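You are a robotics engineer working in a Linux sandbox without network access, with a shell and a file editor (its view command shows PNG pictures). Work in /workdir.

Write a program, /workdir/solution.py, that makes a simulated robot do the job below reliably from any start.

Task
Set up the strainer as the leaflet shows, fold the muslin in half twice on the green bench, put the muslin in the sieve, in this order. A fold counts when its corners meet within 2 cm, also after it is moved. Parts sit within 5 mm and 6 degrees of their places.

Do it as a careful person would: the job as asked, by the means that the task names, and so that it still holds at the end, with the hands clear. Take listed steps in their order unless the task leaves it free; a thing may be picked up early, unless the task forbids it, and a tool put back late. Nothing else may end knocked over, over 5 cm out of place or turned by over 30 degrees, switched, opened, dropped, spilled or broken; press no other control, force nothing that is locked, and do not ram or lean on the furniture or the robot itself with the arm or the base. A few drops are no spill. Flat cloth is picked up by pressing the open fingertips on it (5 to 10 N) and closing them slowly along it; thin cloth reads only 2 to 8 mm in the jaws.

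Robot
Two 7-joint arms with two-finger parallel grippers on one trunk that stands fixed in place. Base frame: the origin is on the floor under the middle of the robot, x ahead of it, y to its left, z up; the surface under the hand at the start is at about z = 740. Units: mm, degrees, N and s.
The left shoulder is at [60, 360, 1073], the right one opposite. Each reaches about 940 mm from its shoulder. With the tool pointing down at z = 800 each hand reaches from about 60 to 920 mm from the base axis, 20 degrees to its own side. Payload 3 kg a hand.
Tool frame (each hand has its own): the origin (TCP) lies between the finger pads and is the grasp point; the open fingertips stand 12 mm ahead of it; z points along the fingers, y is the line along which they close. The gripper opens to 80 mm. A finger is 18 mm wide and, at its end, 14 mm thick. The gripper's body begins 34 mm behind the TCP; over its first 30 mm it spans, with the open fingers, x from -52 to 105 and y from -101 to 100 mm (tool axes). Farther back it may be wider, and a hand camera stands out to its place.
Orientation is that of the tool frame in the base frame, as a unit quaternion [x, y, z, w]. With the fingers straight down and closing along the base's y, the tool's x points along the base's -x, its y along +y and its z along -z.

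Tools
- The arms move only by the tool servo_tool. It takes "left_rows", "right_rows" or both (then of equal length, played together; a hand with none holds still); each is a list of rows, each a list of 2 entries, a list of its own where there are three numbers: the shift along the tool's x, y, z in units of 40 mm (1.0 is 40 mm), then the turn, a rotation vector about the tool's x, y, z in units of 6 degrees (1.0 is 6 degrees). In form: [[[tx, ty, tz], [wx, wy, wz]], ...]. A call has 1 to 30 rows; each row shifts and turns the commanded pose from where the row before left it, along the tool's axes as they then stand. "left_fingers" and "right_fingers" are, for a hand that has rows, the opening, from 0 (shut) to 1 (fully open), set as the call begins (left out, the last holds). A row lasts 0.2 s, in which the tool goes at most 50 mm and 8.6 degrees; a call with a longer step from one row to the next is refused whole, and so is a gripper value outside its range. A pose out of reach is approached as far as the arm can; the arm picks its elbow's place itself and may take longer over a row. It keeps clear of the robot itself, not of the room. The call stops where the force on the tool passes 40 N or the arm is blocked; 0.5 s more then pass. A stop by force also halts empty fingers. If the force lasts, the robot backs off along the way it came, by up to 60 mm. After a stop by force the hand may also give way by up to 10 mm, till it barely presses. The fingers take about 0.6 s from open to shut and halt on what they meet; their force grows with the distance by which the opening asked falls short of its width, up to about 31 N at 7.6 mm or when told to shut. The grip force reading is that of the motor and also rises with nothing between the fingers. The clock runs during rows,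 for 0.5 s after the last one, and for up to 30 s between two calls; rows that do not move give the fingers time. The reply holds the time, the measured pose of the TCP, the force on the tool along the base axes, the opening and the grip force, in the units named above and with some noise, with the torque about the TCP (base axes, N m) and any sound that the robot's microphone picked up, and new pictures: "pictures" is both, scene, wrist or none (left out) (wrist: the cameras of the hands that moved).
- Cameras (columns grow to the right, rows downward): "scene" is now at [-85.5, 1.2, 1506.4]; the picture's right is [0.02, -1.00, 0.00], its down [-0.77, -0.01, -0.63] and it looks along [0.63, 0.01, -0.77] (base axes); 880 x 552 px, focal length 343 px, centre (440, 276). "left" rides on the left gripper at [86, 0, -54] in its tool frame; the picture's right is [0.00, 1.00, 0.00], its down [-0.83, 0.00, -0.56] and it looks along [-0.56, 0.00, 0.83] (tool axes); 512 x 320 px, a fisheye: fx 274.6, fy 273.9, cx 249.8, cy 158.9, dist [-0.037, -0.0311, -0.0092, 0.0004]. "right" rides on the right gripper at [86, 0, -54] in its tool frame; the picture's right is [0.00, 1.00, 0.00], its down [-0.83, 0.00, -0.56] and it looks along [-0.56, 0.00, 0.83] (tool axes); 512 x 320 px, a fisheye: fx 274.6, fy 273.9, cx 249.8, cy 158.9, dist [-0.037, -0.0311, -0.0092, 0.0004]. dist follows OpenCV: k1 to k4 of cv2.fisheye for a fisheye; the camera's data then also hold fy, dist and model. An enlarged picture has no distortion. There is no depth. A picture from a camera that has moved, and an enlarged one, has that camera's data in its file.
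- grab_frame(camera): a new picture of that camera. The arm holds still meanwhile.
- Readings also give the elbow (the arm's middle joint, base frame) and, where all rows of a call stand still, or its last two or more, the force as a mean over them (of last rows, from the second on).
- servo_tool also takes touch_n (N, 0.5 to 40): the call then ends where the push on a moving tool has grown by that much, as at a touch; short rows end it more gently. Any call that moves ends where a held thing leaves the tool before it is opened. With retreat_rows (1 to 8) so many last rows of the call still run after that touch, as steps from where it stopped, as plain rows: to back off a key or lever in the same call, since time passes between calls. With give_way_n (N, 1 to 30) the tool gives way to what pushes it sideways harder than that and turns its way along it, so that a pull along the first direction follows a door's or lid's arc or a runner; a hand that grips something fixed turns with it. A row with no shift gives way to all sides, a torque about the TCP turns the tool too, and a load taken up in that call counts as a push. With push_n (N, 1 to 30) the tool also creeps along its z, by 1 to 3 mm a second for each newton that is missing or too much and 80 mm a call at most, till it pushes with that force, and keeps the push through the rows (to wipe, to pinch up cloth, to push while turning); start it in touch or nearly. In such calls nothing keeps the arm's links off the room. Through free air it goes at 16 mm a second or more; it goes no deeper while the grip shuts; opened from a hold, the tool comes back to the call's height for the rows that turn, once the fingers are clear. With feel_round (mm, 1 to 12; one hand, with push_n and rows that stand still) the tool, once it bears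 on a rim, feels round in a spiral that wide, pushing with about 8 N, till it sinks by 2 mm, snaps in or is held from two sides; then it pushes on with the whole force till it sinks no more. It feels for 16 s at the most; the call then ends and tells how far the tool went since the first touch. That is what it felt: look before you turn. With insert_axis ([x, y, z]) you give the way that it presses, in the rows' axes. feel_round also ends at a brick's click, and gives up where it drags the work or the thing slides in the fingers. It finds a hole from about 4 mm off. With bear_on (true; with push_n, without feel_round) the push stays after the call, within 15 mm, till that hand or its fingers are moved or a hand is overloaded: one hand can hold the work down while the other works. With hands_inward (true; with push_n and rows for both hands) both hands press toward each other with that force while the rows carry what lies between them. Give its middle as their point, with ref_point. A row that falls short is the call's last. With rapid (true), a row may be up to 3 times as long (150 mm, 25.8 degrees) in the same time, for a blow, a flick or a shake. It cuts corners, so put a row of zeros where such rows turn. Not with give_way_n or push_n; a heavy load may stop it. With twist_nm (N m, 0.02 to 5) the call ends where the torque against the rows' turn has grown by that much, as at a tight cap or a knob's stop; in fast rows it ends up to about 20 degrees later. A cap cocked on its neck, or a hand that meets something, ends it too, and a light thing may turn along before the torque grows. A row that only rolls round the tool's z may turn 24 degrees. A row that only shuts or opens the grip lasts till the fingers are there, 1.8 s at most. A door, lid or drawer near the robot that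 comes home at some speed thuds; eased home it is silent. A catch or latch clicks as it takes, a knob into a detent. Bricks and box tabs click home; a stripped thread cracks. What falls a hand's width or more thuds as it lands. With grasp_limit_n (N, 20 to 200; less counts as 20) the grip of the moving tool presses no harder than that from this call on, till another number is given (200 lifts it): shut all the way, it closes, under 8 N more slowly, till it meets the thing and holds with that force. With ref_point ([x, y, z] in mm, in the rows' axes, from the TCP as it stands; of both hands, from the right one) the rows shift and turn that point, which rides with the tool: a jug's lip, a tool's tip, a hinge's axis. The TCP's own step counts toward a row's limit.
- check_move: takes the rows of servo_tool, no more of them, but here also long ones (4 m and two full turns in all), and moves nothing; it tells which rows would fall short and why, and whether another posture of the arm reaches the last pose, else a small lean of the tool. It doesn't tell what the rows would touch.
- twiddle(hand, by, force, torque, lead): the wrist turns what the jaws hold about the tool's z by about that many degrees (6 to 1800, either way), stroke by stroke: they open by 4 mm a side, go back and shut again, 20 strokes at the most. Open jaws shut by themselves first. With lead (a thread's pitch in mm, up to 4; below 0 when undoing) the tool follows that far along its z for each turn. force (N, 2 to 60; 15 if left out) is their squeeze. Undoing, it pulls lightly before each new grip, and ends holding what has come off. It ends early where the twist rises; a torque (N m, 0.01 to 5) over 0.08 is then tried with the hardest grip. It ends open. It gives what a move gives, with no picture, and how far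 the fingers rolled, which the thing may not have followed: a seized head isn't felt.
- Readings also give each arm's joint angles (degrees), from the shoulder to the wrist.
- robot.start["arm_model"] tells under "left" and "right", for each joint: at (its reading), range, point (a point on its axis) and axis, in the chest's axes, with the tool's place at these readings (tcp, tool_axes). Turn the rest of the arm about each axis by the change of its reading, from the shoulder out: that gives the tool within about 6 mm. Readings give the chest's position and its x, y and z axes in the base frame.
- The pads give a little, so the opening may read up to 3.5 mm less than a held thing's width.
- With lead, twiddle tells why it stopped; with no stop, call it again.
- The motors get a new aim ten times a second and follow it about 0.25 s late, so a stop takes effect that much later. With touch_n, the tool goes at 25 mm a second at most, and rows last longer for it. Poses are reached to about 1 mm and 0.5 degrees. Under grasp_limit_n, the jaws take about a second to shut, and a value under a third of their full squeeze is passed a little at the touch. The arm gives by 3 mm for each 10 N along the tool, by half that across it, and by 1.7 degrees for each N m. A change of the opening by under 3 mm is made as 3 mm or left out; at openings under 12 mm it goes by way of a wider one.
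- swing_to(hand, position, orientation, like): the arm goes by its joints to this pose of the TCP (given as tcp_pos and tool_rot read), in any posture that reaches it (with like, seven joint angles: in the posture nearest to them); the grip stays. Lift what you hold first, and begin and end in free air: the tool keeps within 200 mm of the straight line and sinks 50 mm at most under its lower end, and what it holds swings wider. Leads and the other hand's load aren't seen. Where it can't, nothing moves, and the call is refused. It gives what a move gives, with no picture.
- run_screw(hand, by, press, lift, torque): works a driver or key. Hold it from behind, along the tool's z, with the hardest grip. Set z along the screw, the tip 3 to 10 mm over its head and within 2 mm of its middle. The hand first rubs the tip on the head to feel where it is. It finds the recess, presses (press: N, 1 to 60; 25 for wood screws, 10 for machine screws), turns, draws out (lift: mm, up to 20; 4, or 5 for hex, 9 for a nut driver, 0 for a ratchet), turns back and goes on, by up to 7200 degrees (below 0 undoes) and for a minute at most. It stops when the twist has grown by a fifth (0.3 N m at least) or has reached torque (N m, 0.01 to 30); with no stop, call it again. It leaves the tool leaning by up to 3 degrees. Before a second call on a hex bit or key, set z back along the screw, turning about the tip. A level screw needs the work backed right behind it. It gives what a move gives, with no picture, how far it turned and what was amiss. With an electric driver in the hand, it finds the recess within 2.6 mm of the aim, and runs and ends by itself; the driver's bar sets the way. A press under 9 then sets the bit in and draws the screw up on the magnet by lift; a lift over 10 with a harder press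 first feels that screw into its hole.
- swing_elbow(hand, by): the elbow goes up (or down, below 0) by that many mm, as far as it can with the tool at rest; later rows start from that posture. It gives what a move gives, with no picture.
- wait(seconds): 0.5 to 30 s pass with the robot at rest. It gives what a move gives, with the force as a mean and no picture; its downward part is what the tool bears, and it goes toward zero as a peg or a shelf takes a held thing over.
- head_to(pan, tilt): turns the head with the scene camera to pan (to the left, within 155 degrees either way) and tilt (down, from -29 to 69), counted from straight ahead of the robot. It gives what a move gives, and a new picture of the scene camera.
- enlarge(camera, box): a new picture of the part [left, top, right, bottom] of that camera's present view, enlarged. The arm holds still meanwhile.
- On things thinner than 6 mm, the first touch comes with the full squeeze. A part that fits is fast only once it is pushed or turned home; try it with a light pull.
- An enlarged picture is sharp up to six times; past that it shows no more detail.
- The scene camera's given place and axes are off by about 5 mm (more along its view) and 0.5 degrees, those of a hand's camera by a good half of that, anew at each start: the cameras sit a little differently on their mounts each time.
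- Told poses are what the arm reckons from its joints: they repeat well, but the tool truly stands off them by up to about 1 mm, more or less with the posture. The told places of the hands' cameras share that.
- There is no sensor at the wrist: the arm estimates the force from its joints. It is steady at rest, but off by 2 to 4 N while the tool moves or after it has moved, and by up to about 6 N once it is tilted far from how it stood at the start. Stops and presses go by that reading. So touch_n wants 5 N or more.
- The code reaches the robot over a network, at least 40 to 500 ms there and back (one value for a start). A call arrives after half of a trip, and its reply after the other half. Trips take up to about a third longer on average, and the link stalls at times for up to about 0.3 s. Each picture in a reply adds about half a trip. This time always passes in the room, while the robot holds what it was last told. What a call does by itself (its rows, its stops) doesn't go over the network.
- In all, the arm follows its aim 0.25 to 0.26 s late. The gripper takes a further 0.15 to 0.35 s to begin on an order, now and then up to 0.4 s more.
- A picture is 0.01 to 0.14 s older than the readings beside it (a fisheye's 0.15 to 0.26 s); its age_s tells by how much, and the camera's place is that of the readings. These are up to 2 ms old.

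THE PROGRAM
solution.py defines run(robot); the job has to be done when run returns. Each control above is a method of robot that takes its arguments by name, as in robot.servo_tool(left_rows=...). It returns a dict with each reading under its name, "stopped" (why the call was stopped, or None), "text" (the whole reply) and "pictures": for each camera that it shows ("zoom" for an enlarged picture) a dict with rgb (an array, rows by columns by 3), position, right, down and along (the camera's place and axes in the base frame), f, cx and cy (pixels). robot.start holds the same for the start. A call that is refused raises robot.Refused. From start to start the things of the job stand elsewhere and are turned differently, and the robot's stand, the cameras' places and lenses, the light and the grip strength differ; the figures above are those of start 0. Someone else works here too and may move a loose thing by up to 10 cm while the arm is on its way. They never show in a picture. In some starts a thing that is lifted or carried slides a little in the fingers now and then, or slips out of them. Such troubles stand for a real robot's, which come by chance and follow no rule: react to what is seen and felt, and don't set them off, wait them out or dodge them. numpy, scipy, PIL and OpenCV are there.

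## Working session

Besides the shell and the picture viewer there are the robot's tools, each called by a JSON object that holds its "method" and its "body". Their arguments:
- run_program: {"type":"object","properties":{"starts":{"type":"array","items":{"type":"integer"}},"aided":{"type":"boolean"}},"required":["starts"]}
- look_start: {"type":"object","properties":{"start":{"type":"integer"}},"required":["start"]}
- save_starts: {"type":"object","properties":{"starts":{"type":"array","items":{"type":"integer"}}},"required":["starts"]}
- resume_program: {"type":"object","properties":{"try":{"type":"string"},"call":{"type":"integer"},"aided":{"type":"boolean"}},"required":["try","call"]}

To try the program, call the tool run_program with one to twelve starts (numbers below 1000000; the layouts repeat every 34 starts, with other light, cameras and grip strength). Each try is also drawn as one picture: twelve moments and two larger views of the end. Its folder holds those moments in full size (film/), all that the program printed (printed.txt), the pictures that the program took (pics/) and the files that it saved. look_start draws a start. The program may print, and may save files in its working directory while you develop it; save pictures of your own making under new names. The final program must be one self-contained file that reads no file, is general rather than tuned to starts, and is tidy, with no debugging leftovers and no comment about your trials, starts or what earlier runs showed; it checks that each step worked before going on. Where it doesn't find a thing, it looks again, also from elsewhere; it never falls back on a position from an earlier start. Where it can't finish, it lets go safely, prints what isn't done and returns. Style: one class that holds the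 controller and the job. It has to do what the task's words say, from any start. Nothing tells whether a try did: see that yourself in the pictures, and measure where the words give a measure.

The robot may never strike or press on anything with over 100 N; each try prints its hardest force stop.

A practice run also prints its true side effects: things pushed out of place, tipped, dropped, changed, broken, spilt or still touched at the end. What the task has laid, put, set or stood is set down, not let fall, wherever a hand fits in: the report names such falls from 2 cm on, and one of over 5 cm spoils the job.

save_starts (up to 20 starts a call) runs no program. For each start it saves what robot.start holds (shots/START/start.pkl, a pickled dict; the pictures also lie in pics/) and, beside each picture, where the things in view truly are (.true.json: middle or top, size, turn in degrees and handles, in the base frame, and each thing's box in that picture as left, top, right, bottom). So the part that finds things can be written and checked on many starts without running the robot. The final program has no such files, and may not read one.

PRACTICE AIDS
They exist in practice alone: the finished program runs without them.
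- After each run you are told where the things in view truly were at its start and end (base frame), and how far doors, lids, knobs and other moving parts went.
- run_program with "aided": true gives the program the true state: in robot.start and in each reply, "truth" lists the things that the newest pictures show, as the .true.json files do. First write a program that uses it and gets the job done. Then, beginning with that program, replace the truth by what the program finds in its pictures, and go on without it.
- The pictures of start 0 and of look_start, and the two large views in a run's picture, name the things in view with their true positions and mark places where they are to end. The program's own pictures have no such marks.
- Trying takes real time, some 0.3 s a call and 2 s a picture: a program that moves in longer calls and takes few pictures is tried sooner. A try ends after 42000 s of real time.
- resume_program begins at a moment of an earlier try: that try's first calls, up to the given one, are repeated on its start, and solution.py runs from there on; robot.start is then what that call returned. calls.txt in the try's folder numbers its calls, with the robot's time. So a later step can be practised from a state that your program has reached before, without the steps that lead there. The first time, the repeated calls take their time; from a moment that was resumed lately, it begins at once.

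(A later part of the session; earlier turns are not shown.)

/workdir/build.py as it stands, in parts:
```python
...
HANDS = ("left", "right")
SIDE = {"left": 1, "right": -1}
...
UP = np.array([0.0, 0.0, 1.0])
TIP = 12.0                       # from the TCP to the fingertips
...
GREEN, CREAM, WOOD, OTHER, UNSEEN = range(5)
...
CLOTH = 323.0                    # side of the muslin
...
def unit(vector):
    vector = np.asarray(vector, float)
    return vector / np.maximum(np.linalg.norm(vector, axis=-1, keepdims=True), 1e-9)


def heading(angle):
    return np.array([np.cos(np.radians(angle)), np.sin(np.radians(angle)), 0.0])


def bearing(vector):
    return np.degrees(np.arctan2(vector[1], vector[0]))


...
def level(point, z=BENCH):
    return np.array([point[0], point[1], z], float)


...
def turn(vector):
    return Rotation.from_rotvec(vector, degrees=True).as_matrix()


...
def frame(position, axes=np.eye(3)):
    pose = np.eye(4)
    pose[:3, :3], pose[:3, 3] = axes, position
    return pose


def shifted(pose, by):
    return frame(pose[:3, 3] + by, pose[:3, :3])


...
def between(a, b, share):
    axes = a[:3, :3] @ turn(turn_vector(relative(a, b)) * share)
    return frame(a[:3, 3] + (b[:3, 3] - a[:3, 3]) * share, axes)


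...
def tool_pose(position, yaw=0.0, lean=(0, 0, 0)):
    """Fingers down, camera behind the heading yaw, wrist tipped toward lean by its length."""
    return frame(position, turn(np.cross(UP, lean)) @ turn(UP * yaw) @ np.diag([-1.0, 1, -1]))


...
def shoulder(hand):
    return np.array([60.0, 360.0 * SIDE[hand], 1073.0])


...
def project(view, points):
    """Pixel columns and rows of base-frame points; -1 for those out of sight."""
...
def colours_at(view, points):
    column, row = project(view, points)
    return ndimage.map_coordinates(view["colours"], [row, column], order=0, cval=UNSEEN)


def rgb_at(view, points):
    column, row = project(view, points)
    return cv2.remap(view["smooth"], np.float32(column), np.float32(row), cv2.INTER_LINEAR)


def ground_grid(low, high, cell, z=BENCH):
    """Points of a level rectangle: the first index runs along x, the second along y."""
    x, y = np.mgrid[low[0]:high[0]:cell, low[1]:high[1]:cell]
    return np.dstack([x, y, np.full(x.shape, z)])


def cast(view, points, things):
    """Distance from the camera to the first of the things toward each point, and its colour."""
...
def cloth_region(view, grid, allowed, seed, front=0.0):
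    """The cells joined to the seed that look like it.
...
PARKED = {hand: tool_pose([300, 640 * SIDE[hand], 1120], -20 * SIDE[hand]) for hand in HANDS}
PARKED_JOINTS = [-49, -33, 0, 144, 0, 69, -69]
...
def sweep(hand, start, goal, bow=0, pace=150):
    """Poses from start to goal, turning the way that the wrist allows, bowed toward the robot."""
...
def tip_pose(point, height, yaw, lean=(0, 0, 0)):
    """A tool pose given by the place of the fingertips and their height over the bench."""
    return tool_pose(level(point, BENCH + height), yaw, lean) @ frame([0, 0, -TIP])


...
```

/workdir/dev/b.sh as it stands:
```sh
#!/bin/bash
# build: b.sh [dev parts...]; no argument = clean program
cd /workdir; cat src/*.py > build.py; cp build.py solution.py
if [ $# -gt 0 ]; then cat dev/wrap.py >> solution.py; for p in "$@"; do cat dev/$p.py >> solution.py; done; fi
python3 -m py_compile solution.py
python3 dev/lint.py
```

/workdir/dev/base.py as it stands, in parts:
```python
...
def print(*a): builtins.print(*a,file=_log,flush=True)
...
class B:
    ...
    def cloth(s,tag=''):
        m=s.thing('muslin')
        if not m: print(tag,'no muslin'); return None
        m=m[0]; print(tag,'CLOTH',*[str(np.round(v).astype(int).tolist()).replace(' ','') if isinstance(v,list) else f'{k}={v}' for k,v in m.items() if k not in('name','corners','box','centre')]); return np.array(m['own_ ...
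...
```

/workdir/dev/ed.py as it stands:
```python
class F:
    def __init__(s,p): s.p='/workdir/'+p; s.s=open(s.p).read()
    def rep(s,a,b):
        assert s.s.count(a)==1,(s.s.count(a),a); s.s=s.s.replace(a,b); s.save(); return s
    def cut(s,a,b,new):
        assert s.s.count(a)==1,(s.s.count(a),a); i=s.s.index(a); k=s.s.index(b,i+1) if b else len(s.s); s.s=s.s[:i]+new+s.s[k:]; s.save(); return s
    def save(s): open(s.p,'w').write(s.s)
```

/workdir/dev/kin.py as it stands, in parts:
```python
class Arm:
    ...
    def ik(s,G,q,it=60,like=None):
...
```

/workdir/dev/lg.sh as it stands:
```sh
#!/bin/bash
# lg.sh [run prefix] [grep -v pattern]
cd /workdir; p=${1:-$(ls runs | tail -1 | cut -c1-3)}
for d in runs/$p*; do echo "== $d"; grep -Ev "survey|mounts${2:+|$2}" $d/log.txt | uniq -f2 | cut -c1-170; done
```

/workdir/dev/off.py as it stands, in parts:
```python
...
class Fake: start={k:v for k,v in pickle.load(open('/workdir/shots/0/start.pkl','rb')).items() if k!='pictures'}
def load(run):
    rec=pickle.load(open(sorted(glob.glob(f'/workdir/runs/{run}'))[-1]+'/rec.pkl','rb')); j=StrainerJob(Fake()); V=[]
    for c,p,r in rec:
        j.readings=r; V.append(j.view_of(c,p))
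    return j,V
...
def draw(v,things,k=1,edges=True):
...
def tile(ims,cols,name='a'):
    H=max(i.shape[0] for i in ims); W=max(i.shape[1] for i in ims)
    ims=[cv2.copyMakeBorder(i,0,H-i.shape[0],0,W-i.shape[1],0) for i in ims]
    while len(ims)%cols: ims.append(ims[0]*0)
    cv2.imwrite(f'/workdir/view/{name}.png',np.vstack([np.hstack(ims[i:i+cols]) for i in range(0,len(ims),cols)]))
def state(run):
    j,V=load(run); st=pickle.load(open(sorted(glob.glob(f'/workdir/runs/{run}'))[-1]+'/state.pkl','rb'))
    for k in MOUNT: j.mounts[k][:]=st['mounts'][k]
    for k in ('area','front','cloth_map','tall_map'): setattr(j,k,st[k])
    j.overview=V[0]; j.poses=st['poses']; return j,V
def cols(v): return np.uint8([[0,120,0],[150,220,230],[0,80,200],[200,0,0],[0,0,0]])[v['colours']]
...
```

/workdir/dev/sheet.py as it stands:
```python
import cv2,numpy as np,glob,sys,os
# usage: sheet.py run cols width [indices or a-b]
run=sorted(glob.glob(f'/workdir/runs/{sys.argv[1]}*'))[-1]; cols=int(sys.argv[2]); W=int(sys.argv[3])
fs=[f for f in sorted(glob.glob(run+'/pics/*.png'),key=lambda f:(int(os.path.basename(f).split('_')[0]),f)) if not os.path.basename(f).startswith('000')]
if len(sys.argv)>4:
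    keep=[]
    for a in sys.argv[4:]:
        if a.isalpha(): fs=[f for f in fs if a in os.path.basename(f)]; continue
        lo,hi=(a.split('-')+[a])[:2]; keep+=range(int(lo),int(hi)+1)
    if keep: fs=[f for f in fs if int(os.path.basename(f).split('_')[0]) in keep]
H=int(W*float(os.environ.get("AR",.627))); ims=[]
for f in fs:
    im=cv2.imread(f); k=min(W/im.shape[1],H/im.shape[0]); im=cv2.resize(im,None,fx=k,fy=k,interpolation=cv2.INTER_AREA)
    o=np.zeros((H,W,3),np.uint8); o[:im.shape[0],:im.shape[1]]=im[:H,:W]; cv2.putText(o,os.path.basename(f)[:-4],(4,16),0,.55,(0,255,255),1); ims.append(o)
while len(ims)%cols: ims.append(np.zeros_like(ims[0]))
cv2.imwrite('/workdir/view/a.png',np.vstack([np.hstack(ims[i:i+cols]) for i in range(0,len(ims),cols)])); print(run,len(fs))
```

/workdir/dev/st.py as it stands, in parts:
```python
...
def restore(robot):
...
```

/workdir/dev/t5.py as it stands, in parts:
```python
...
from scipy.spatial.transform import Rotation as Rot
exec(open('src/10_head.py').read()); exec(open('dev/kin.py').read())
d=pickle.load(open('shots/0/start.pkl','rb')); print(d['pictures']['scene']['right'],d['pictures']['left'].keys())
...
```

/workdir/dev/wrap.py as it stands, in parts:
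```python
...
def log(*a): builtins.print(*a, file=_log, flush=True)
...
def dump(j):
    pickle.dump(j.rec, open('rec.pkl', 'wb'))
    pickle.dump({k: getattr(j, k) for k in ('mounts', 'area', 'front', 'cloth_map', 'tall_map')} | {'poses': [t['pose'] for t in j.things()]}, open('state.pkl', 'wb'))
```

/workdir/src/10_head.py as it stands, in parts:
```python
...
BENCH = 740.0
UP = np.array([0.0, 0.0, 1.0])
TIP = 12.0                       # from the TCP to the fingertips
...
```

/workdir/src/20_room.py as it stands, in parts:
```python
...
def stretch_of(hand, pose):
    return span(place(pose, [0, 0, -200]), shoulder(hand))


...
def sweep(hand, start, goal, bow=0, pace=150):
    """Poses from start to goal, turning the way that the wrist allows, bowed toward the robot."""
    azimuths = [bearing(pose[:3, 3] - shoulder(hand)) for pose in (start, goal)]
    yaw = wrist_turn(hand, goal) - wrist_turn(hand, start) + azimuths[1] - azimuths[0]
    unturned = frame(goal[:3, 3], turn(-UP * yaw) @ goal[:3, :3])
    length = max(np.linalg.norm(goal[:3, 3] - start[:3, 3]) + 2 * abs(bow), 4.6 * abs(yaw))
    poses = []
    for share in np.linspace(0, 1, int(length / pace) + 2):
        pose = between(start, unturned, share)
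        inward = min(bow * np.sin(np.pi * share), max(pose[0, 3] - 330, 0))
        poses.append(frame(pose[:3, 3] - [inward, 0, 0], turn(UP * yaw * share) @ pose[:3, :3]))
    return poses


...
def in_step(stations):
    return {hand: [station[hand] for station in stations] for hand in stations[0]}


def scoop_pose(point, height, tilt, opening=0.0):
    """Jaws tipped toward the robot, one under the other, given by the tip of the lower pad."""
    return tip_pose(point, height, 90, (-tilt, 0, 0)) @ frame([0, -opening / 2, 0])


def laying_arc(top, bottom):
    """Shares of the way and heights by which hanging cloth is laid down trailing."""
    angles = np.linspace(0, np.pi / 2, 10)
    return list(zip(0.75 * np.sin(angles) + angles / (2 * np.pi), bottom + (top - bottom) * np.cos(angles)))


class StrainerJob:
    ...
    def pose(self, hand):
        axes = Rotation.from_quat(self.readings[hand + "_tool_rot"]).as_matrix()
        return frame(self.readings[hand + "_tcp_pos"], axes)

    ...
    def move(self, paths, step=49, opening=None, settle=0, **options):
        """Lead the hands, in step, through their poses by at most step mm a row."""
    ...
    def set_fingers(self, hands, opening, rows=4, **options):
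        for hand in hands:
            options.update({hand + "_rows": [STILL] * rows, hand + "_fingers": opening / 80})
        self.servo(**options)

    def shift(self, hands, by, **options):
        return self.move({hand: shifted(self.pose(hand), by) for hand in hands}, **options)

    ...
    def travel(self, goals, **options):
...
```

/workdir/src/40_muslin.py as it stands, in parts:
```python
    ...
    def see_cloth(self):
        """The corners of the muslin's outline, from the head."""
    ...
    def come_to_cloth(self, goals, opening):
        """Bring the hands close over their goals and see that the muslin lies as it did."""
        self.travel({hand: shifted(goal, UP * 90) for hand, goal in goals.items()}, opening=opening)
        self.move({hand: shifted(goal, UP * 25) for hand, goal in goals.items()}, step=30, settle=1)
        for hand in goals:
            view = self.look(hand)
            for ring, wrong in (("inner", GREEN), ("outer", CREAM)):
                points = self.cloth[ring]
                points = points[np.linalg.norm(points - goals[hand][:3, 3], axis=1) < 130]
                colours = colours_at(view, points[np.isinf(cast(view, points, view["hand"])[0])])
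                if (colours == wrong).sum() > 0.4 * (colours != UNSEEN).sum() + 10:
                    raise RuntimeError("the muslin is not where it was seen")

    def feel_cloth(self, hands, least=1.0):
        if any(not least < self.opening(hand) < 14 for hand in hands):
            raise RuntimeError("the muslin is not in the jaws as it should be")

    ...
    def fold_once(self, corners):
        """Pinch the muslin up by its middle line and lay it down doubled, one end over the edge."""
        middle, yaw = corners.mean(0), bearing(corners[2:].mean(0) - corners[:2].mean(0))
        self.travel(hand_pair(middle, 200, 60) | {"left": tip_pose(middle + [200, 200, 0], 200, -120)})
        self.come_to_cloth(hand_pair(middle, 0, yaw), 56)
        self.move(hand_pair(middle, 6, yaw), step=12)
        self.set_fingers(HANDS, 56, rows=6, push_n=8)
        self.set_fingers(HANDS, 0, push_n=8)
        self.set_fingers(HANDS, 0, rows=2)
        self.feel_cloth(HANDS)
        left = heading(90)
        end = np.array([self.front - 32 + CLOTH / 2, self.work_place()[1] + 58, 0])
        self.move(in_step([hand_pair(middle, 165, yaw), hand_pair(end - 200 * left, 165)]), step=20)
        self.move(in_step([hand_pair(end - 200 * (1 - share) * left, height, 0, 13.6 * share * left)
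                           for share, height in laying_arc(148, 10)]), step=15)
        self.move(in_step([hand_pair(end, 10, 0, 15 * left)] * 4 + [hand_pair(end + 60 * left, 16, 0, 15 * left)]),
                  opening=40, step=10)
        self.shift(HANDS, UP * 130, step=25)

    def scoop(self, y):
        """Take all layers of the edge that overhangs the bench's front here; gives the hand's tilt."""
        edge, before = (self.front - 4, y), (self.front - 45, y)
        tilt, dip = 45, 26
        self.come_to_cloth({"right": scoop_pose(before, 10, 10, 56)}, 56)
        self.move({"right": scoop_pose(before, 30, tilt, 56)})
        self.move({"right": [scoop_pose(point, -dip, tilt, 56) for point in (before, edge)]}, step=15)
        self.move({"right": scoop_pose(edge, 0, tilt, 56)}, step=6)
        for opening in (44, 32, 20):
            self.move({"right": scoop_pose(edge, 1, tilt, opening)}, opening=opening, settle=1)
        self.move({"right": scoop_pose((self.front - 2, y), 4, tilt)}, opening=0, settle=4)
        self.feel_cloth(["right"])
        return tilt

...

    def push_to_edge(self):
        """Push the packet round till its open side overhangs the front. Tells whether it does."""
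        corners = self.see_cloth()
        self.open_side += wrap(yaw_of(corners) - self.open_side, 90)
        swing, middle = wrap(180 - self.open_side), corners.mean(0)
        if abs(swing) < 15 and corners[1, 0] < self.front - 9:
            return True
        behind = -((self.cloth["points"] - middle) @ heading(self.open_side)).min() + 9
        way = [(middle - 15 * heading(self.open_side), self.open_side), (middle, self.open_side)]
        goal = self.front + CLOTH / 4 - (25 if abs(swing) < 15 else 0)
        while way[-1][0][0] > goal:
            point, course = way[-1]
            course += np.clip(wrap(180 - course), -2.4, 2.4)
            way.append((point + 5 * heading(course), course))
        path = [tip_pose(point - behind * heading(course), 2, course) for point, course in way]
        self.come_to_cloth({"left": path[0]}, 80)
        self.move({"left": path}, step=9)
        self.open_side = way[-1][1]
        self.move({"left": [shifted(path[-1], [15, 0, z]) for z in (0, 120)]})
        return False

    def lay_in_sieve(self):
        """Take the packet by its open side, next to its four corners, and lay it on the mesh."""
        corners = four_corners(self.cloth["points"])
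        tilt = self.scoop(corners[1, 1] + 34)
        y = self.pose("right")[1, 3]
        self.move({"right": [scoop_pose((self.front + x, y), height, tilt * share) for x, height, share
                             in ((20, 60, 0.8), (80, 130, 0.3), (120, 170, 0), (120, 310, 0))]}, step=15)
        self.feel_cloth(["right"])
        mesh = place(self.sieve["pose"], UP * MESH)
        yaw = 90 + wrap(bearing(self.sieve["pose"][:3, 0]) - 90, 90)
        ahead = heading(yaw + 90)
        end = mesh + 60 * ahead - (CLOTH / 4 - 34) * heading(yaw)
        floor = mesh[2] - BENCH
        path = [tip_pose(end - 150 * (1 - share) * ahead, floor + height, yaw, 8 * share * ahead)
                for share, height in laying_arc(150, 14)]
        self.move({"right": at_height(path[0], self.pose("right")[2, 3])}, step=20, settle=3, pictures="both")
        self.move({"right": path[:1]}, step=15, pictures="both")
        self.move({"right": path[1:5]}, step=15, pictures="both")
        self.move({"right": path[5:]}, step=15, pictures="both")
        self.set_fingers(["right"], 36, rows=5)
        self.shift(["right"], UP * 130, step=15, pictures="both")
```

View /workdir/view/a.png

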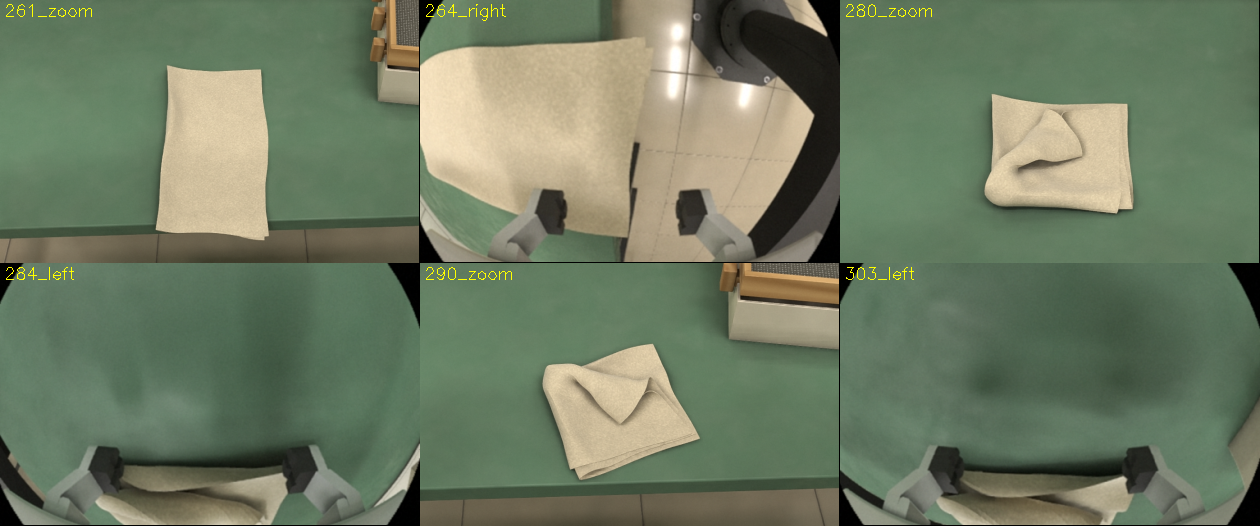

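```bash
cd /workdir && python3 - <<'E'
exec(open('/workdir/dev/ed.py').read())
f=F('src/20_room.py')
f.cut('def scoop_pose(','def laying_arc','''def scoop_poses(spots, ahead, height, tilt, opening=0.0):
    """Jaws tipped toward the robot, given by the tip of the nearer pad; two hands splay apart."""
    splay = frame(0, turn([0, -17.0 * (len(spots) - 1), 0]))
    return {hand: tool_pose(level(spot) + [ahead, 0, height], -90 * SIDE[hand], (-tilt, 0, 0))
            @ splay @ frame([0, SIDE[hand] * opening / 2, -TIP]) for hand, spot in spots.items()}


''')
f=F('src/40_muslin.py')
f.cut('    def scoop(','    def push_to_edge','''    def scoop(self, spots):
        """Take all layers that overhang the bench's front at these spots; gives the hands' tilt."""
        tilt, dip = 45, 26
        self.come_to_cloth(scoop_poses({hand: spot + [0, 50 * SIDE[hand], 0] for hand, spot in spots.items()},
                                       -45, 20, 10, 56), 56)
        self.move(scoop_poses(spots, -45, 30, tilt, 56))
        self.move(in_step([scoop_poses(spots, ahead, -dip, tilt, 56) for ahead in (-45, -5)]), step=15)
        self.move(scoop_poses(spots, -5, 0, tilt, 56), step=6)
        for opening in (44, 32, 20):
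            self.move(scoop_poses(spots, -4, 2, tilt, opening), opening=opening, settle=1)
        self.move(scoop_poses(spots, -2, 5, tilt), opening=0, settle=4, pictures="both")
        self.feel_cloth(spots)
        return tilt

    def fold_again(self, corners):
        """Take the overhanging end by both corners over to the far end."""
        inward = unit(corners[0] - corners[1]) * 26
        overhang = self.front - corners[1, 0]
        starts = np.array([[self.front, y, 0] for y in (corners[0, 1] - 26, corners[1, 1] + 26)])
        ends = np.array([corners[3] - inward, corners[2] + inward]) - [overhang + 18.5, 0, 0]
        tilt = self.scoop(dict(zip(HANDS, starts)))
        way = [scoop_poses(dict(zip(HANDS, starts + (ends - starts) * (1 - np.cos(np.pi * share)) / 2)), 0,
                           5 + 125 * np.sin(np.pi * share) + 8 * share, tilt - (tilt + 15) * share)
               for share in np.linspace(0, 1, 13)[1:]]
        self.move(in_step(way[:6]), step=15, pictures="scene")
        self.move(in_step(way[6:]), step=15, pictures="both")
        self.set_fingers(HANDS, 40, rows=5)
        self.move({hand: [shifted(self.pose(hand), by) for by in (UP * 60, [0, 100 * SIDE[hand], 130])]
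                   for hand in HANDS}, step=25)
        self.open_side = -90.0

''')
f.rep('== 8]','== 12]').rep('== 10)','== 14)').rep('> 0.4 * (','> 0.45 * (')
f.cut('        tilt = self.scoop(corners[1, 1] + 34)','        self.feel_cloth(["right"])\n        mesh','''        spots = {"right": np.array([self.front, corners[1, 1] + 34, 0])}
        tilt = self.scoop(spots)
        self.move(in_step([scoop_poses(spots, ahead, height, tilt * share) for ahead, height, share
                           in ((20, 60, 0.8), (80, 130, 0.3), (120, 170, 0), (120, 310, 0))]), step=15)
''')
E
cat > /tmp/a.py <<'E'
exec(open('/workdir/dev/off.py').read())
j,V=state('042_start115')
v=V[2]; g=ground_grid((290,-100),(420,180),1.0,742); im=rgb_at(v,g)
print(np.round(im[35:85:3,170]).astype(int).tolist())
E
python3 /tmp/a.py
```

```text
[[103, 94, 74], [106, 97, 77], [106, 98, 77], [107, 98, 78], [108, 98, 78], [107, 97, 77], [172, 160, 130], [213, 195, 161], [211, 195, 159], [210, 193, 158], [209, 193, 159], [207, 190, 156], [207, 190, 156], [208, 191, 158], [209, 192, 158], [203, 186, 153], [207, 190, 157]]
```

```bash
cd /workdir && python3 - <<'E'
exec(open('/workdir/dev/ed.py').read())
f=F('src/40_muslin.py')
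f.rep('''        middle, yaw = corners.mean(0), bearing(corners[2:].mean(0) - corners[:2].mean(0))
''','''        middle, yaw = corners.mean(0), bearing(corners[2:].mean(0) - corners[:2].mean(0))
        along, across, _ = ((self.cloth["points"] - middle) @ turn(UP * yaw)).T
        bulge = along[np.abs(across) < 20].mean()
        middle = middle + bulge * heading(yaw)
''').rep("self.front - 32 + CLOTH / 2,","self.front - 28 + (CLOTH + bulge) / 2,")
f.rep('''        overhang = self.front - corners[1, 0]
''','').rep('''ends = np.array([corners[3] - inward, corners[2] + inward]) - [overhang + 18.5, 0, 0]
''','''ends = np.array([corners[3] - inward, corners[2] + inward])
        ends[:, 0] -= self.front - corners[:2, 0] + 21
''')
E
dev/b.sh st r5
```

```text
(no output)
```

{"method": "resume_program", "body": {"try": "041_start115", "call": 222, "aided": true}}

```text
start 115: the program ran to its end; ended at 387 s after 4 calls; force stops 0; side effects: none; picture: runs/043_start115/film.png
truly, at the start (base frame, mm): straining tub middle [679.0, -366.0, 777.0], turned -99.0 degrees; wooden bearer middle [538.0, 133.0, 759.0], turned 180.0 degrees; wooden bearer middle [407.0, -35.0, 759.0], turned -86.0 degrees; wooden bearer middle [477.0, -306.0, 759.0], turned 80.0 degrees; sieve middle [671.0, 309.0, 758.0], turned -18.0 degrees; muslin middle [617.0, -47.0, 750.0], its own corners [[467.0, 48.0, 741.0], [524.0, -187.0, 741.0], [734.0, -144.0, 741.0], [709.0, 102.0, 741.0]], 57% lying open; green bench top [720.0, -50.0, 740.0], turned -90.0 degrees; sieve top [671.0, 309.0, 744.0], turned -18.0 degrees
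truly, at the end (base frame, mm): straining tub middle [678.0, -366.0, 777.0], turned -99.0 degrees; wooden bearer middle [678.0, -366.0, 814.0], turned -99.0 degrees; wooden bearer middle [752.0, -378.0, 814.0], turned -99.0 degrees; wooden bearer middle [604.0, -353.0, 814.0], turned 81.0 degrees; sieve middle [678.0, -366.0, 841.0], turned -9.0 degrees; muslin middle [499.0, 40.0, 742.0], its own corners [[334.0, -31.0, 731.0], [339.0, -37.0, 735.0], [656.0, -39.0, 743.0], [652.0, -31.0, 741.0]], 52% lying open; green bench top [720.0, -50.0, 740.0], turned -90.0 degrees; sieve top [678.0, -366.0, 827.0], turned -99.0 degrees
```

```bash
cd /workdir && dev/lg.sh; python3 dev/sheet.py "" 4 400 264-300
```

```text
== runs/043_start115
[3 382s] cloth [[352,120],[338,-36],[652,-40],[668,122]] a0.49 T [[334,-31,-9],[339,-37,-5],[656,-39,3],[652,-31,1]]
[4 382s] EXTRA left hand out of reach, approached as far as the arm can row 12 (row 12: joint 2, 4 at its end (1 is at the shoulder); short by 35.0 mm and 5.0 degrees)
  File "solution.py", line 621, in move     raise RuntimeError("an arm fell short of its goal") RuntimeError: an arm fell short of its goal
Traceback (most recent call last):
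  File "/workdir/dev/sheet.py", line 16, in <module>
    cv2.imwrite('/workdir/view/a.png',np.vstack([np.hstack(ims[i:i+cols]) for i in range(0,len(ims),cols)])); print(run,len(fs))
                                      ~~~~~~~~~^^^^^^^^^^^^^^^^^^^^^^^^^^^^^^^^^^^^^^^^^^^^^^^^^^^^^^^^^^^^
    return _nx.concatenate(arrs, 0, dtype=dtype, casting=casting)
           ~~~~~~~~~~~~~~~^^^^^^^^^^^^^^^^^^^^^^^^^^^^^^^^^^^^^^^
ValueError: need at least one array to concatenate
```

View /workdir/view/a.png

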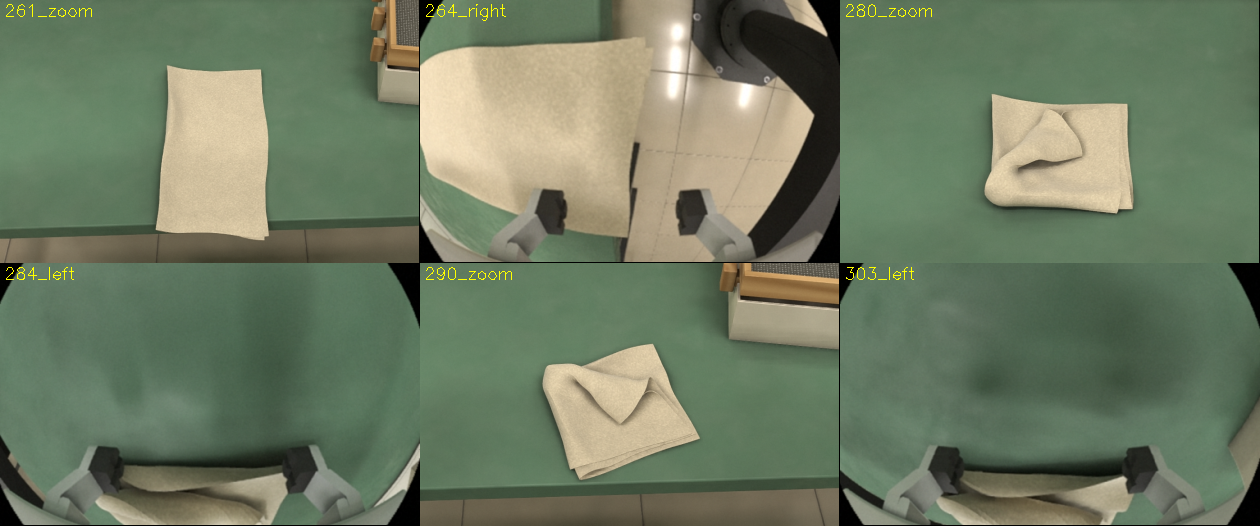

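```bash
cd /workdir && cat dev/kin.py; python3 -c "
import pickle,numpy as np
m=pickle.load(open('shots/0/start.pkl','rb'))['arm_model']['right']
for k,v in m.items(): print(k,v)"
```

```text
class Arm:
    def __init__(s,m,chest=(0,0,1073)):
        s.at=np.array(m['at']); s.rng=np.array(m['range']); s.pt=np.array(m['point'])+chest; s.ax=np.array(m['axis']); s.ax/=np.linalg.norm(s.ax,axis=1)[:,None]
        s.T0=np.eye(4); s.T0[:3,:3]=np.array(m['tool_axes']).T; s.T0[:3,3]=np.array(m['tcp'])+chest
    def fk(s,q):
        T=np.eye(4); P=[];A=[]
        for i in range(7):
            P.append(T[:3,:3]@s.pt[i]+T[:3,3]); A.append(T[:3,:3]@s.ax[i])
            R=cv2.Rodrigues(s.ax[i]*np.radians(q[i]-s.at[i]))[0]; M=np.eye(4); M[:3,:3]=R; M[:3,3]=s.pt[i]-R@s.pt[i]; T=T@M
        return T@s.T0,np.array(P),np.array(A)
    def ik(s,G,q,it=60,like=None):
        q=np.array(q,float); like=q.copy() if like is None else np.array(like,float)
        for k in range(it):
            T,P,A=s.fk(q); e=np.r_[(G[:3,3]-T[:3,3])/300,Rot.from_matrix(G[:3,:3]@T[:3,:3].T).as_rotvec()]
            if np.linalg.norm(e)<1e-3 and k>8: return q
            J=np.vstack([np.cross(A,T[:3,3]-P).T/300,A.T]); Ji=J.T@np.linalg.inv(J@J.T+1e-3*np.eye(6))
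            m=25; push=np.radians(np.clip(s.rng[:,0]+m-q,0,None)-np.clip(q-s.rng[:,1]+m,0,None)+.1*(like-q))*.5
            d=Ji@e+((np.eye(7)-Ji@J)@push if k<it-15 else 0); d*=min(1,.4/np.abs(d).max()); q=np.clip(q+np.degrees(d),*s.rng.T)
        return None
at [-1.52, -24.37, 0.21, 141.23, 0.07, 63.15, -1.38]
range [[-164.0, 164.0], [-99.0, 99.0], [-164.0, 164.0], [6.0, 174.0], [-164.0, 164.0], [-33.0, 179.0], [-209.0, 119.0]]
point [[60.0, -360.0, 0.0], [60.0, -360.0, 0.0], [-70.4, -356.5, 287.8], [4.8, -358.2, 321.9], [384.5, -367.2, 222.0], [384.5, -367.2, 222.0], [472.5, -369.3, 115.0]]
axis [[0.0, 0.0, 1.0], [0.0265, 0.9996, 0.0], [-0.4126, 0.0109, 0.9109], [0.0231, 0.9997, -0.0015], [0.8919, -0.0213, -0.4517], [0.0237, 0.9997, -0.0005], [0.0, -0.0005, -1.0]]
slides [False, False, False, False, False, False, False]
tcp [472.5, -369.4, 15.0]
tool_axes [[-1.0, -0.0005, 0.0], [-0.0005, 1.0, -0.0005], [0.0, -0.0005, -1.0]]
```

```bash
cd /workdir && cat > /tmp/k.py <<'E'
exec(open('/workdir/dev/off.py').read()); Rot=Rotation; exec(open('/workdir/dev/kin.py').read())
A={h:Arm(Fake.start['arm_model'][h]) for h in HANDS}
def sp(h,x,y,z,tilt,splay,op=56,yaw=0): return tool_pose([x,y,740+z],-90*SIDE[h],(-tilt,0,0))@frame(0,turn([0,-splay,0]))@frame([0,SIDE[h]*op/2,-TIP])
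def follow(h,poses):
    q=np.array([49,-33,0,144,0,69,69.]) if h=='left' else np.array(PARKED_JOINTS,float); cur=PARKED[h]
    for g in poses:
        for p in sweep(h,cur,g,0,70)[1:]:
            q2=A[h].ik(p,q,40)
            if q2 is not None: q=q2
        if q2 is None: return None
        cur=g
    return q
if __name__=='__main__':
  for E in (260,310,360):
    for y in (20,55,90):
      row=[]
      for tilt in (15,25,35,45):
        for splay in (10,17):
          P=sp('left',E-40,y,-20,tilt,splay); q=follow('left',[tip_pose((450,200),200,-90),shifted(P,UP*40),P])
          row.append('   ---   ' if q is None else f'{q[3]:4.0f}{q[5]:4.0f} ')
      print(E,y,*row)
E
python3 /tmp/k.py
```

```text
260 20  153  66   154  58   156  76   157  69   158  89   160  80     ---     161  93 
260 55  157  59   157  52   160  70   161  63   162  84   164  75   164  99   165  90 
260 90  160  52   160  46   163  63   164  57   166  78   167  70   168  94   169  86 
310 20  148  61   149  53   152  70   153  62   155  82   156  72   156  93   158  84 
310 55  152  54   152  46   155  63   156  56   159  76   159  67   161  89   162  80 
310 90  155  47   155  41   159  57   159  51   162  70   163  62   165  84   165  76 
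360 20  143  56   144  48   147  64   147  57   150  75   151  66   152  85   153  76 
360 55  147  50   147  42   150  59   150  51   154  69   154  60   156  81   157  72 
360 90  150  44   150  39   153  52   153  46   157  63   157  56   160  75   160  68 
```

```bash
cd /workdir && python3 - <<'E'
exec(open('/workdir/dev/ed.py').read())
f=F('src/20_room.py')
f.cut('        pose = between(start, unturned, share)','    return poses','''        pose, bulge = between(start, unturned, share), np.sin(np.pi * share)
        pose = frame(pose[:3, 3] - [min(bow * bulge, max(pose[0, 3] - 330, 0)), 0, 0],
                     turn(UP * yaw * share) @ pose[:3, :3])
        outward = unit(level(pose[:3, 3] - shoulder(hand), 0))
        poses.append(shifted(pose, outward * np.clip(350 - stretch_of(hand, pose), 0, 160 * bulge)))
''')
E
dev/b.sh st r5
```

```text
(no output)
```

{"method": "resume_program", "body": {"try": "041_start115", "call": 222, "aided": true}}

```text
start 115: the program ran to its end; ended at 394 s after 8 calls; force stops 0; side effects: none; picture: runs/044_start115/film.png
truly, at the start (base frame, mm): straining tub middle [679.0, -366.0, 777.0], turned -99.0 degrees; wooden bearer middle [538.0, 133.0, 759.0], turned 180.0 degrees; wooden bearer middle [407.0, -35.0, 759.0], turned -86.0 degrees; wooden bearer middle [477.0, -306.0, 759.0], turned 80.0 degrees; sieve middle [671.0, 309.0, 758.0], turned -18.0 degrees; muslin middle [617.0, -47.0, 750.0], its own corners [[467.0, 48.0, 741.0], [524.0, -187.0, 741.0], [734.0, -144.0, 741.0], [709.0, 102.0, 741.0]], 57% lying open; green bench top [720.0, -50.0, 740.0], turned -90.0 degrees; sieve top [671.0, 309.0, 744.0], turned -18.0 degrees
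truly, at the end (base frame, mm): straining tub middle [678.0, -366.0, 777.0], turned -99.0 degrees; wooden bearer middle [678.0, -366.0, 814.0], turned -99.0 degrees; wooden bearer middle [752.0, -378.0, 814.0], turned -99.0 degrees; wooden bearer middle [604.0, -353.0, 814.0], turned 81.0 degrees; sieve middle [678.0, -366.0, 841.0], turned -9.0 degrees; muslin middle [499.0, 40.0, 742.0], its own corners [[334.0, -31.0, 731.0], [339.0, -37.0, 735.0], [656.0, -39.0, 743.0], [652.0, -31.0, 741.0]], 52% lying open; green bench top [720.0, -50.0, 740.0], turned -90.0 degrees
```

```bash
cd /workdir && dev/lg.sh; python3 dev/sheet.py "" 4 400 264-300
```

```text
== runs/044_start115
[3 382s] cloth [[352,120],[338,-36],[652,-40],[668,122]] a0.49 T [[334,-31,-9],[339,-37,-5],[656,-39,3],[652,-31,1]]
[8 390s] STOP stopped in row 4 (left hand): the arm was blocked (arm near the other arm); the commanded pose is now the measured one
[8 390s] EXTRA left hand out of reach, approached as far as the arm can row 4 (row 4: the arm would meet the other arm; short by 6.0 mm and 4.0 degrees)
[8 390s] EXTRA right hand out of reach, approached as far as the arm can row 4 (row 4: the arm would meet the other arm; short by 6.0 mm and 4.0 degrees)
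  File "solution.py", line 599, in servo     raise RuntimeError(reply["stopped"]) RuntimeError: stopped in row 4 (left hand): the arm was blocked (arm near the other arm)
/workdir/runs/044_start115 2
```

```bash
cd /workdir && python3 -c "
import cv2; im=cv2.imread('runs/044_start115/film.png'); cv2.imwrite('view/a.png',im[400:])"
```

```text
(no output)
```

View /workdir/view/a.png

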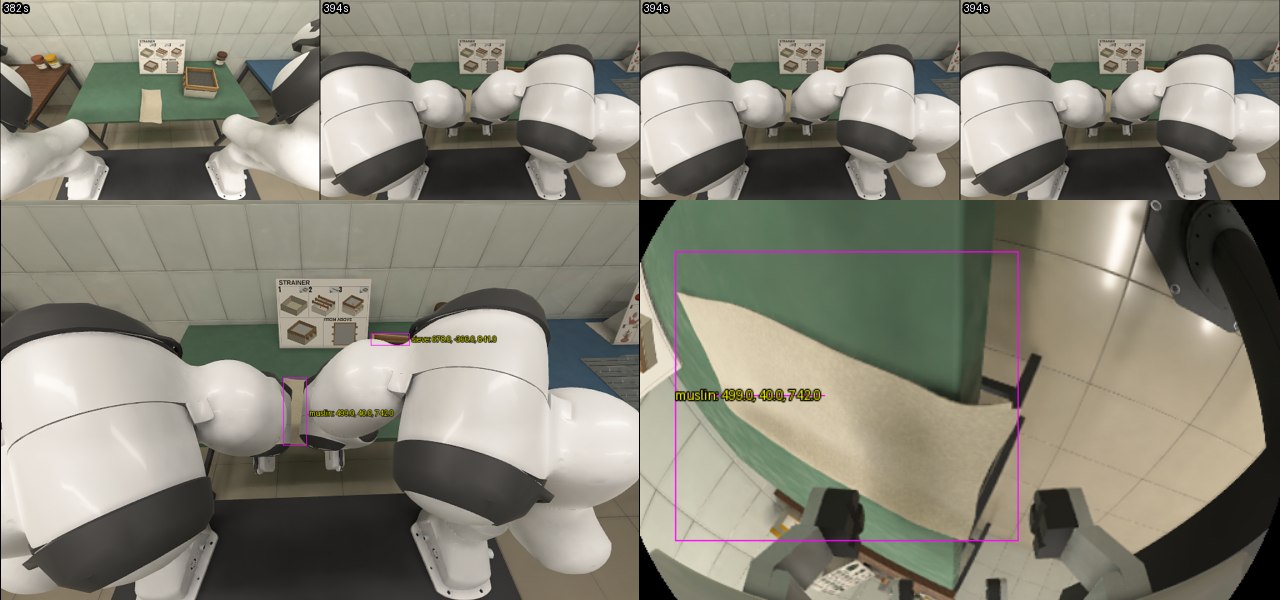

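```bash
cd /workdir && python3 - <<'E'
exec(open('/workdir/dev/ed.py').read())
f=F('src/20_room.py')
f.cut('def scoop_poses(','def laying_arc','''def scoop_pose(spot, ahead, height, tilt, opening=0.0):
    """Jaws tipped toward the robot, given by the tip of the nearer pad as counted from a spot."""
    return tip_pose(spot + ahead * AHEAD, height, 90, -tilt * AHEAD) @ frame([0, -opening / 2, 0])


''')
F('src/10_head.py').rep('UP = np.array([0.0, 0.0, 1.0])','AHEAD, LEFT, UP = np.eye(3)')
f=F('src/40_muslin.py')
f.cut('    def scoop(','    def push_to_edge','''    def scoop(self, spot):
        """Take all layers that overhang the bench's front at this spot; gives the hand's tilt."""
        tilt, dip = 45, 26
        self.come_to_cloth({"right": scoop_pose(spot, -45, 20, 10, 56)}, 56)
        self.move({"right": scoop_pose(spot, -45, 30, tilt, 56)})
        self.move({"right": [scoop_pose(spot, ahead, -dip, tilt, 56) for ahead in (-45, -4)]}, step=15)
        self.move({"right": scoop_pose(spot, -4, 0, tilt, 56)}, step=6)
        for opening in (44, 32, 20):
            self.move({"right": scoop_pose(spot, -4, 1, tilt, opening)}, opening=opening, settle=1)
        self.move({"right": scoop_pose(spot, -2, 4, tilt)}, opening=0, settle=4)
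        self.feel_cloth(["right"])
        return tilt

    def fold_again(self, corners):
        """Take the overhanging end by its middle over to the far end."""
        pass

''')
f.cut('        spots = {"right": np.array','        self.feel_cloth(["right"])\n        mesh','''        spot = level((self.front, corners[1, 1] + 34))
        tilt = self.scoop(spot)
        self.move({"right": [scoop_pose(spot, ahead, height, tilt * share) for ahead, height, share
                             in ((20, 60, 0.8), (80, 130, 0.3), (120, 170, 0), (120, 310, 0))]}, step=15)
''')
E
cat > dev/r6.py <<'E'
def run(robot):
    j=restore(robot)
    try:
        c=j.see_cloth(); spot=level((j.front,c[:2,1].mean())); far=c[2:].mean(0); run=c[2,0]-j.front-(j.front-c[1,0])-18.5
        j.travel({'left':tip_pose((j.front+190,290),90,-90,25*LEFT)},opening=80)
        tilt=j.scoop(spot)
        def pic(): j.robot.enlarge(camera='left',box=[110,0,400,250])
        P=lambda a,h,t: scoop_pose(spot,a,h,t)
        A=[P(run*(1-np.cos(np.pi*s))/2,4+125*np.sin(np.pi*s)+8*s,45-60*s) for s in np.linspace(0,1,13)[1:]]
        for a,b in ((0,4),(4,6),(6,8),(8,10),(10,12)): j.move({'right':A[a:b]},step=15); pic()
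        j.move({'right':A[::-1][:-2]},step=15)
        for w in ([P(100,120,0),P(140,125,-30)],[P(200,110,-60)],[P(250,75,-50)],[P(run+10,45,-35)],[P(run,12,-15)]): j.move({'right':w},step=15); pic()
        j.set_fingers(['right'],40,rows=5); j.shift(['right'],UP*130,step=25); j.see_cloth()
    except Exception: log(*[l for l in traceback.format_exc().splitlines() if "^" not in l][-3:])
    finally: dump(j)
E
dev/b.sh st r6
```

```text
(no output)
```

{"method": "resume_program", "body": {"try": "041_start115", "call": 222, "aided": true}}

```text
start 115: the program ran to its end; ended at 395 s after 7 calls; force stops 0; side effects: none; picture: runs/045_start115/film.png
truly, at the start (base frame, mm): straining tub middle [679.0, -366.0, 777.0], turned -99.0 degrees; wooden bearer middle [538.0, 133.0, 759.0], turned 180.0 degrees; wooden bearer middle [407.0, -35.0, 759.0], turned -86.0 degrees; wooden bearer middle [477.0, -306.0, 759.0], turned 80.0 degrees; sieve middle [671.0, 309.0, 758.0], turned -18.0 degrees; muslin middle [617.0, -47.0, 750.0], its own corners [[467.0, 48.0, 741.0], [524.0, -187.0, 741.0], [734.0, -144.0, 741.0], [709.0, 102.0, 741.0]], 57% lying open; green bench top [720.0, -50.0, 740.0], turned -90.0 degrees; sieve top [671.0, 309.0, 744.0], turned -18.0 degrees
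truly, at the end (base frame, mm): straining tub middle [678.0, -366.0, 777.0], turned -99.0 degrees; wooden bearer middle [678.0, -366.0, 814.0], turned -99.0 degrees; wooden bearer middle [752.0, -378.0, 814.0], turned -99.0 degrees; wooden bearer middle [604.0, -353.0, 814.0], turned 81.0 degrees; sieve middle [678.0, -366.0, 841.0], turned -9.0 degrees; muslin middle [499.0, 40.0, 742.0], its own corners [[334.0, -31.0, 731.0], [339.0, -37.0, 735.0], [656.0, -39.0, 743.0], [652.0, -31.0, 741.0]], 52% lying open; green bench top [720.0, -50.0, 740.0], turned -90.0 degrees; sieve top [678.0, -366.0, 827.0], turned -99.0 degrees
```

```bash
cd /workdir && dev/lg.sh; AR=.8 python3 dev/sheet.py "" 5 320 266-320
```

```text
== runs/045_start115
[3 382s] cloth [[352,120],[338,-36],[652,-40],[668,122]] a0.49 T [[334,-31,-9],[339,-37,-5],[656,-39,3],[652,-31,1]]
  File "solution.py", line 1139, in come_to_cloth     raise RuntimeError("the muslin is not where it was seen") RuntimeError: the muslin is not where it was seen
/workdir/runs/045_start115 1
```

View /workdir/view/a.png

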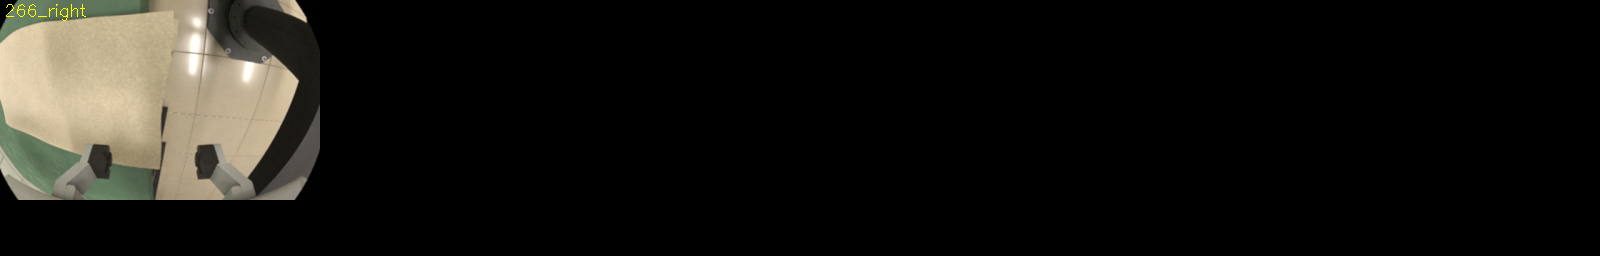

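```bash
cd /workdir && cat > /tmp/a.py <<'E'
exec(open('/workdir/dev/off.py').read())
j,V=state('045_start115'); v=V[-1]; z=V[2]
grid=ground_grid((280,-110),(730,190),1.5,742); region=cloth_region(z,grid,np.ones(grid.shape[:2],bool),(150,100),j.front)
inner=grid[np.round(ndimage.distance_transform_edt(region))==12]; outer=grid[(np.round(ndimage.distance_transform_edt(~region))==14)&(colours_at(z,grid)==GREEN)&(grid[...,0]>j.front)]
im=cols(v).copy()
for P,c in ((inner,(255,0,255)),(outer,(255,255,255))):
    for u,w in zip(*project(v,P)): cv2.circle(im,(int(u),int(w)),1,c,-1)
tile([im,draw(v,[])],2); print(v['told'],j.pose('right'),v.get('age_s'))
E
python3 /tmp/a.py
```

```text
[[ -0.98  -0.09   0.14 331.6 ]
 [  0.     0.83   0.56 -45.9 ]
 [ -0.17   0.55  -0.81 854.8 ]
 [  0.     0.     0.     1.  ]] [[ -0.    -0.98   0.17 341.  ]
 [ -1.     0.    -0.    41.  ]
 [  0.    -0.17  -0.98 801.4 ]
 [  0.     0.     0.     1.  ]] 0.178
```

View /workdir/view/a.png

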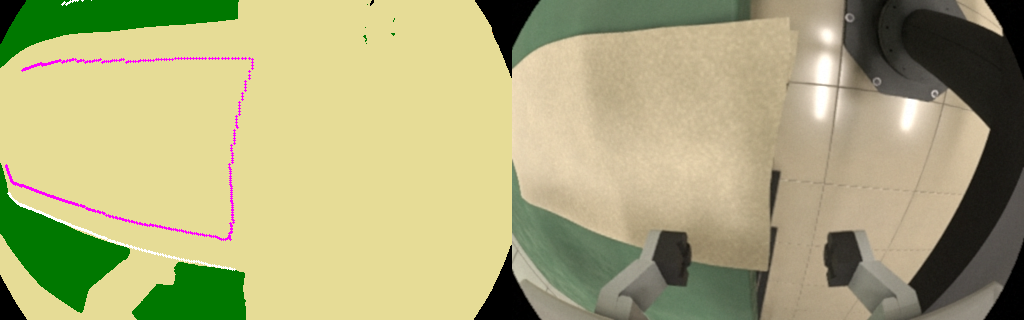

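```bash
cd /workdir && python3 - <<'E'
exec(open('/workdir/dev/ed.py').read())
f=F('src/40_muslin.py')
f.cut('                colours = colours_at(view, points[np.isinf','                    raise','''                points = points[np.isinf(cast(view, points, view["hand"])[0])]
                low, high = (colours_at(view, points + UP * z) for z in (0, 25))
                if ((low == wrong) & (high == wrong)).sum() > 0.35 * (low != UNSEEN).sum() + 10:
''')
E
dev/b.sh st r6
```

```text
(no output)
```

{"method": "resume_program", "body": {"try": "041_start115", "call": 222, "aided": true}}

```text
start 115: the program ran to its end; ended at 429 s after 30 calls; force stops 0; side effects: muslin is still touched; picture: runs/046_start115/film.png
truly, at the start (base frame, mm): straining tub middle [679.0, -366.0, 777.0], turned -99.0 degrees; wooden bearer middle [538.0, 133.0, 759.0], turned 180.0 degrees; wooden bearer middle [407.0, -35.0, 759.0], turned -86.0 degrees; wooden bearer middle [477.0, -306.0, 759.0], turned 80.0 degrees; sieve middle [671.0, 309.0, 758.0], turned -18.0 degrees; muslin middle [617.0, -47.0, 750.0], its own corners [[467.0, 48.0, 741.0], [524.0, -187.0, 741.0], [734.0, -144.0, 741.0], [709.0, 102.0, 741.0]], 57% lying open; green bench top [720.0, -50.0, 740.0], turned -90.0 degrees; sieve top [671.0, 309.0, 744.0], turned -18.0 degrees
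truly, at the end (base frame, mm): straining tub middle [678.0, -366.0, 777.0], turned -99.0 degrees; wooden bearer middle [678.0, -366.0, 814.0], turned -99.0 degrees; wooden bearer middle [752.0, -378.0, 814.0], turned -99.0 degrees; wooden bearer middle [604.0, -353.0, 814.0], turned 81.0 degrees; sieve middle [678.0, -366.0, 841.0], turned -9.0 degrees; muslin middle [552.0, 43.0, 771.0], its own corners [[588.0, -15.0, 844.0], [593.0, 38.0, 812.0], [649.0, -41.0, 743.0], [645.0, -33.0, 741.0]], 29% lying open; green bench top [720.0, -50.0, 740.0], turned -90.0 degrees; sieve top [678.0, -366.0, 827.0], turned -99.0 degrees; leaflet middle [959.0, -62.0, 873.0], turned -92.0 degrees
```

```bash
cd /workdir && dev/lg.sh; AR=.8 python3 dev/sheet.py "" 5 320 267-320
```

```text
== runs/046_start115
[3 382s] cloth [[352,120],[338,-36],[652,-40],[668,122]] a0.49 T [[334,-31,-9],[339,-37,-5],[656,-39,3],[652,-31,1]]
[14 406s]   jaws [2.2]
[28 426s] EXTRA right hand out of reach, approached as far as the arm can row 5 (row 5: the arm is stretched; short by 12.0 mm and 5.0 degrees)
[30 428s] EXTRA right hand out of reach, approached as far as the arm can row 1 (row 1: joint 3 at its end (1 is at the shoulder); short by 13.0 mm and 1.0 degrees)
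  File "solution.py", line 621, in move     raise RuntimeError("an arm fell short of its goal") RuntimeError: an arm fell short of its goal
/workdir/runs/046_start115 7
```

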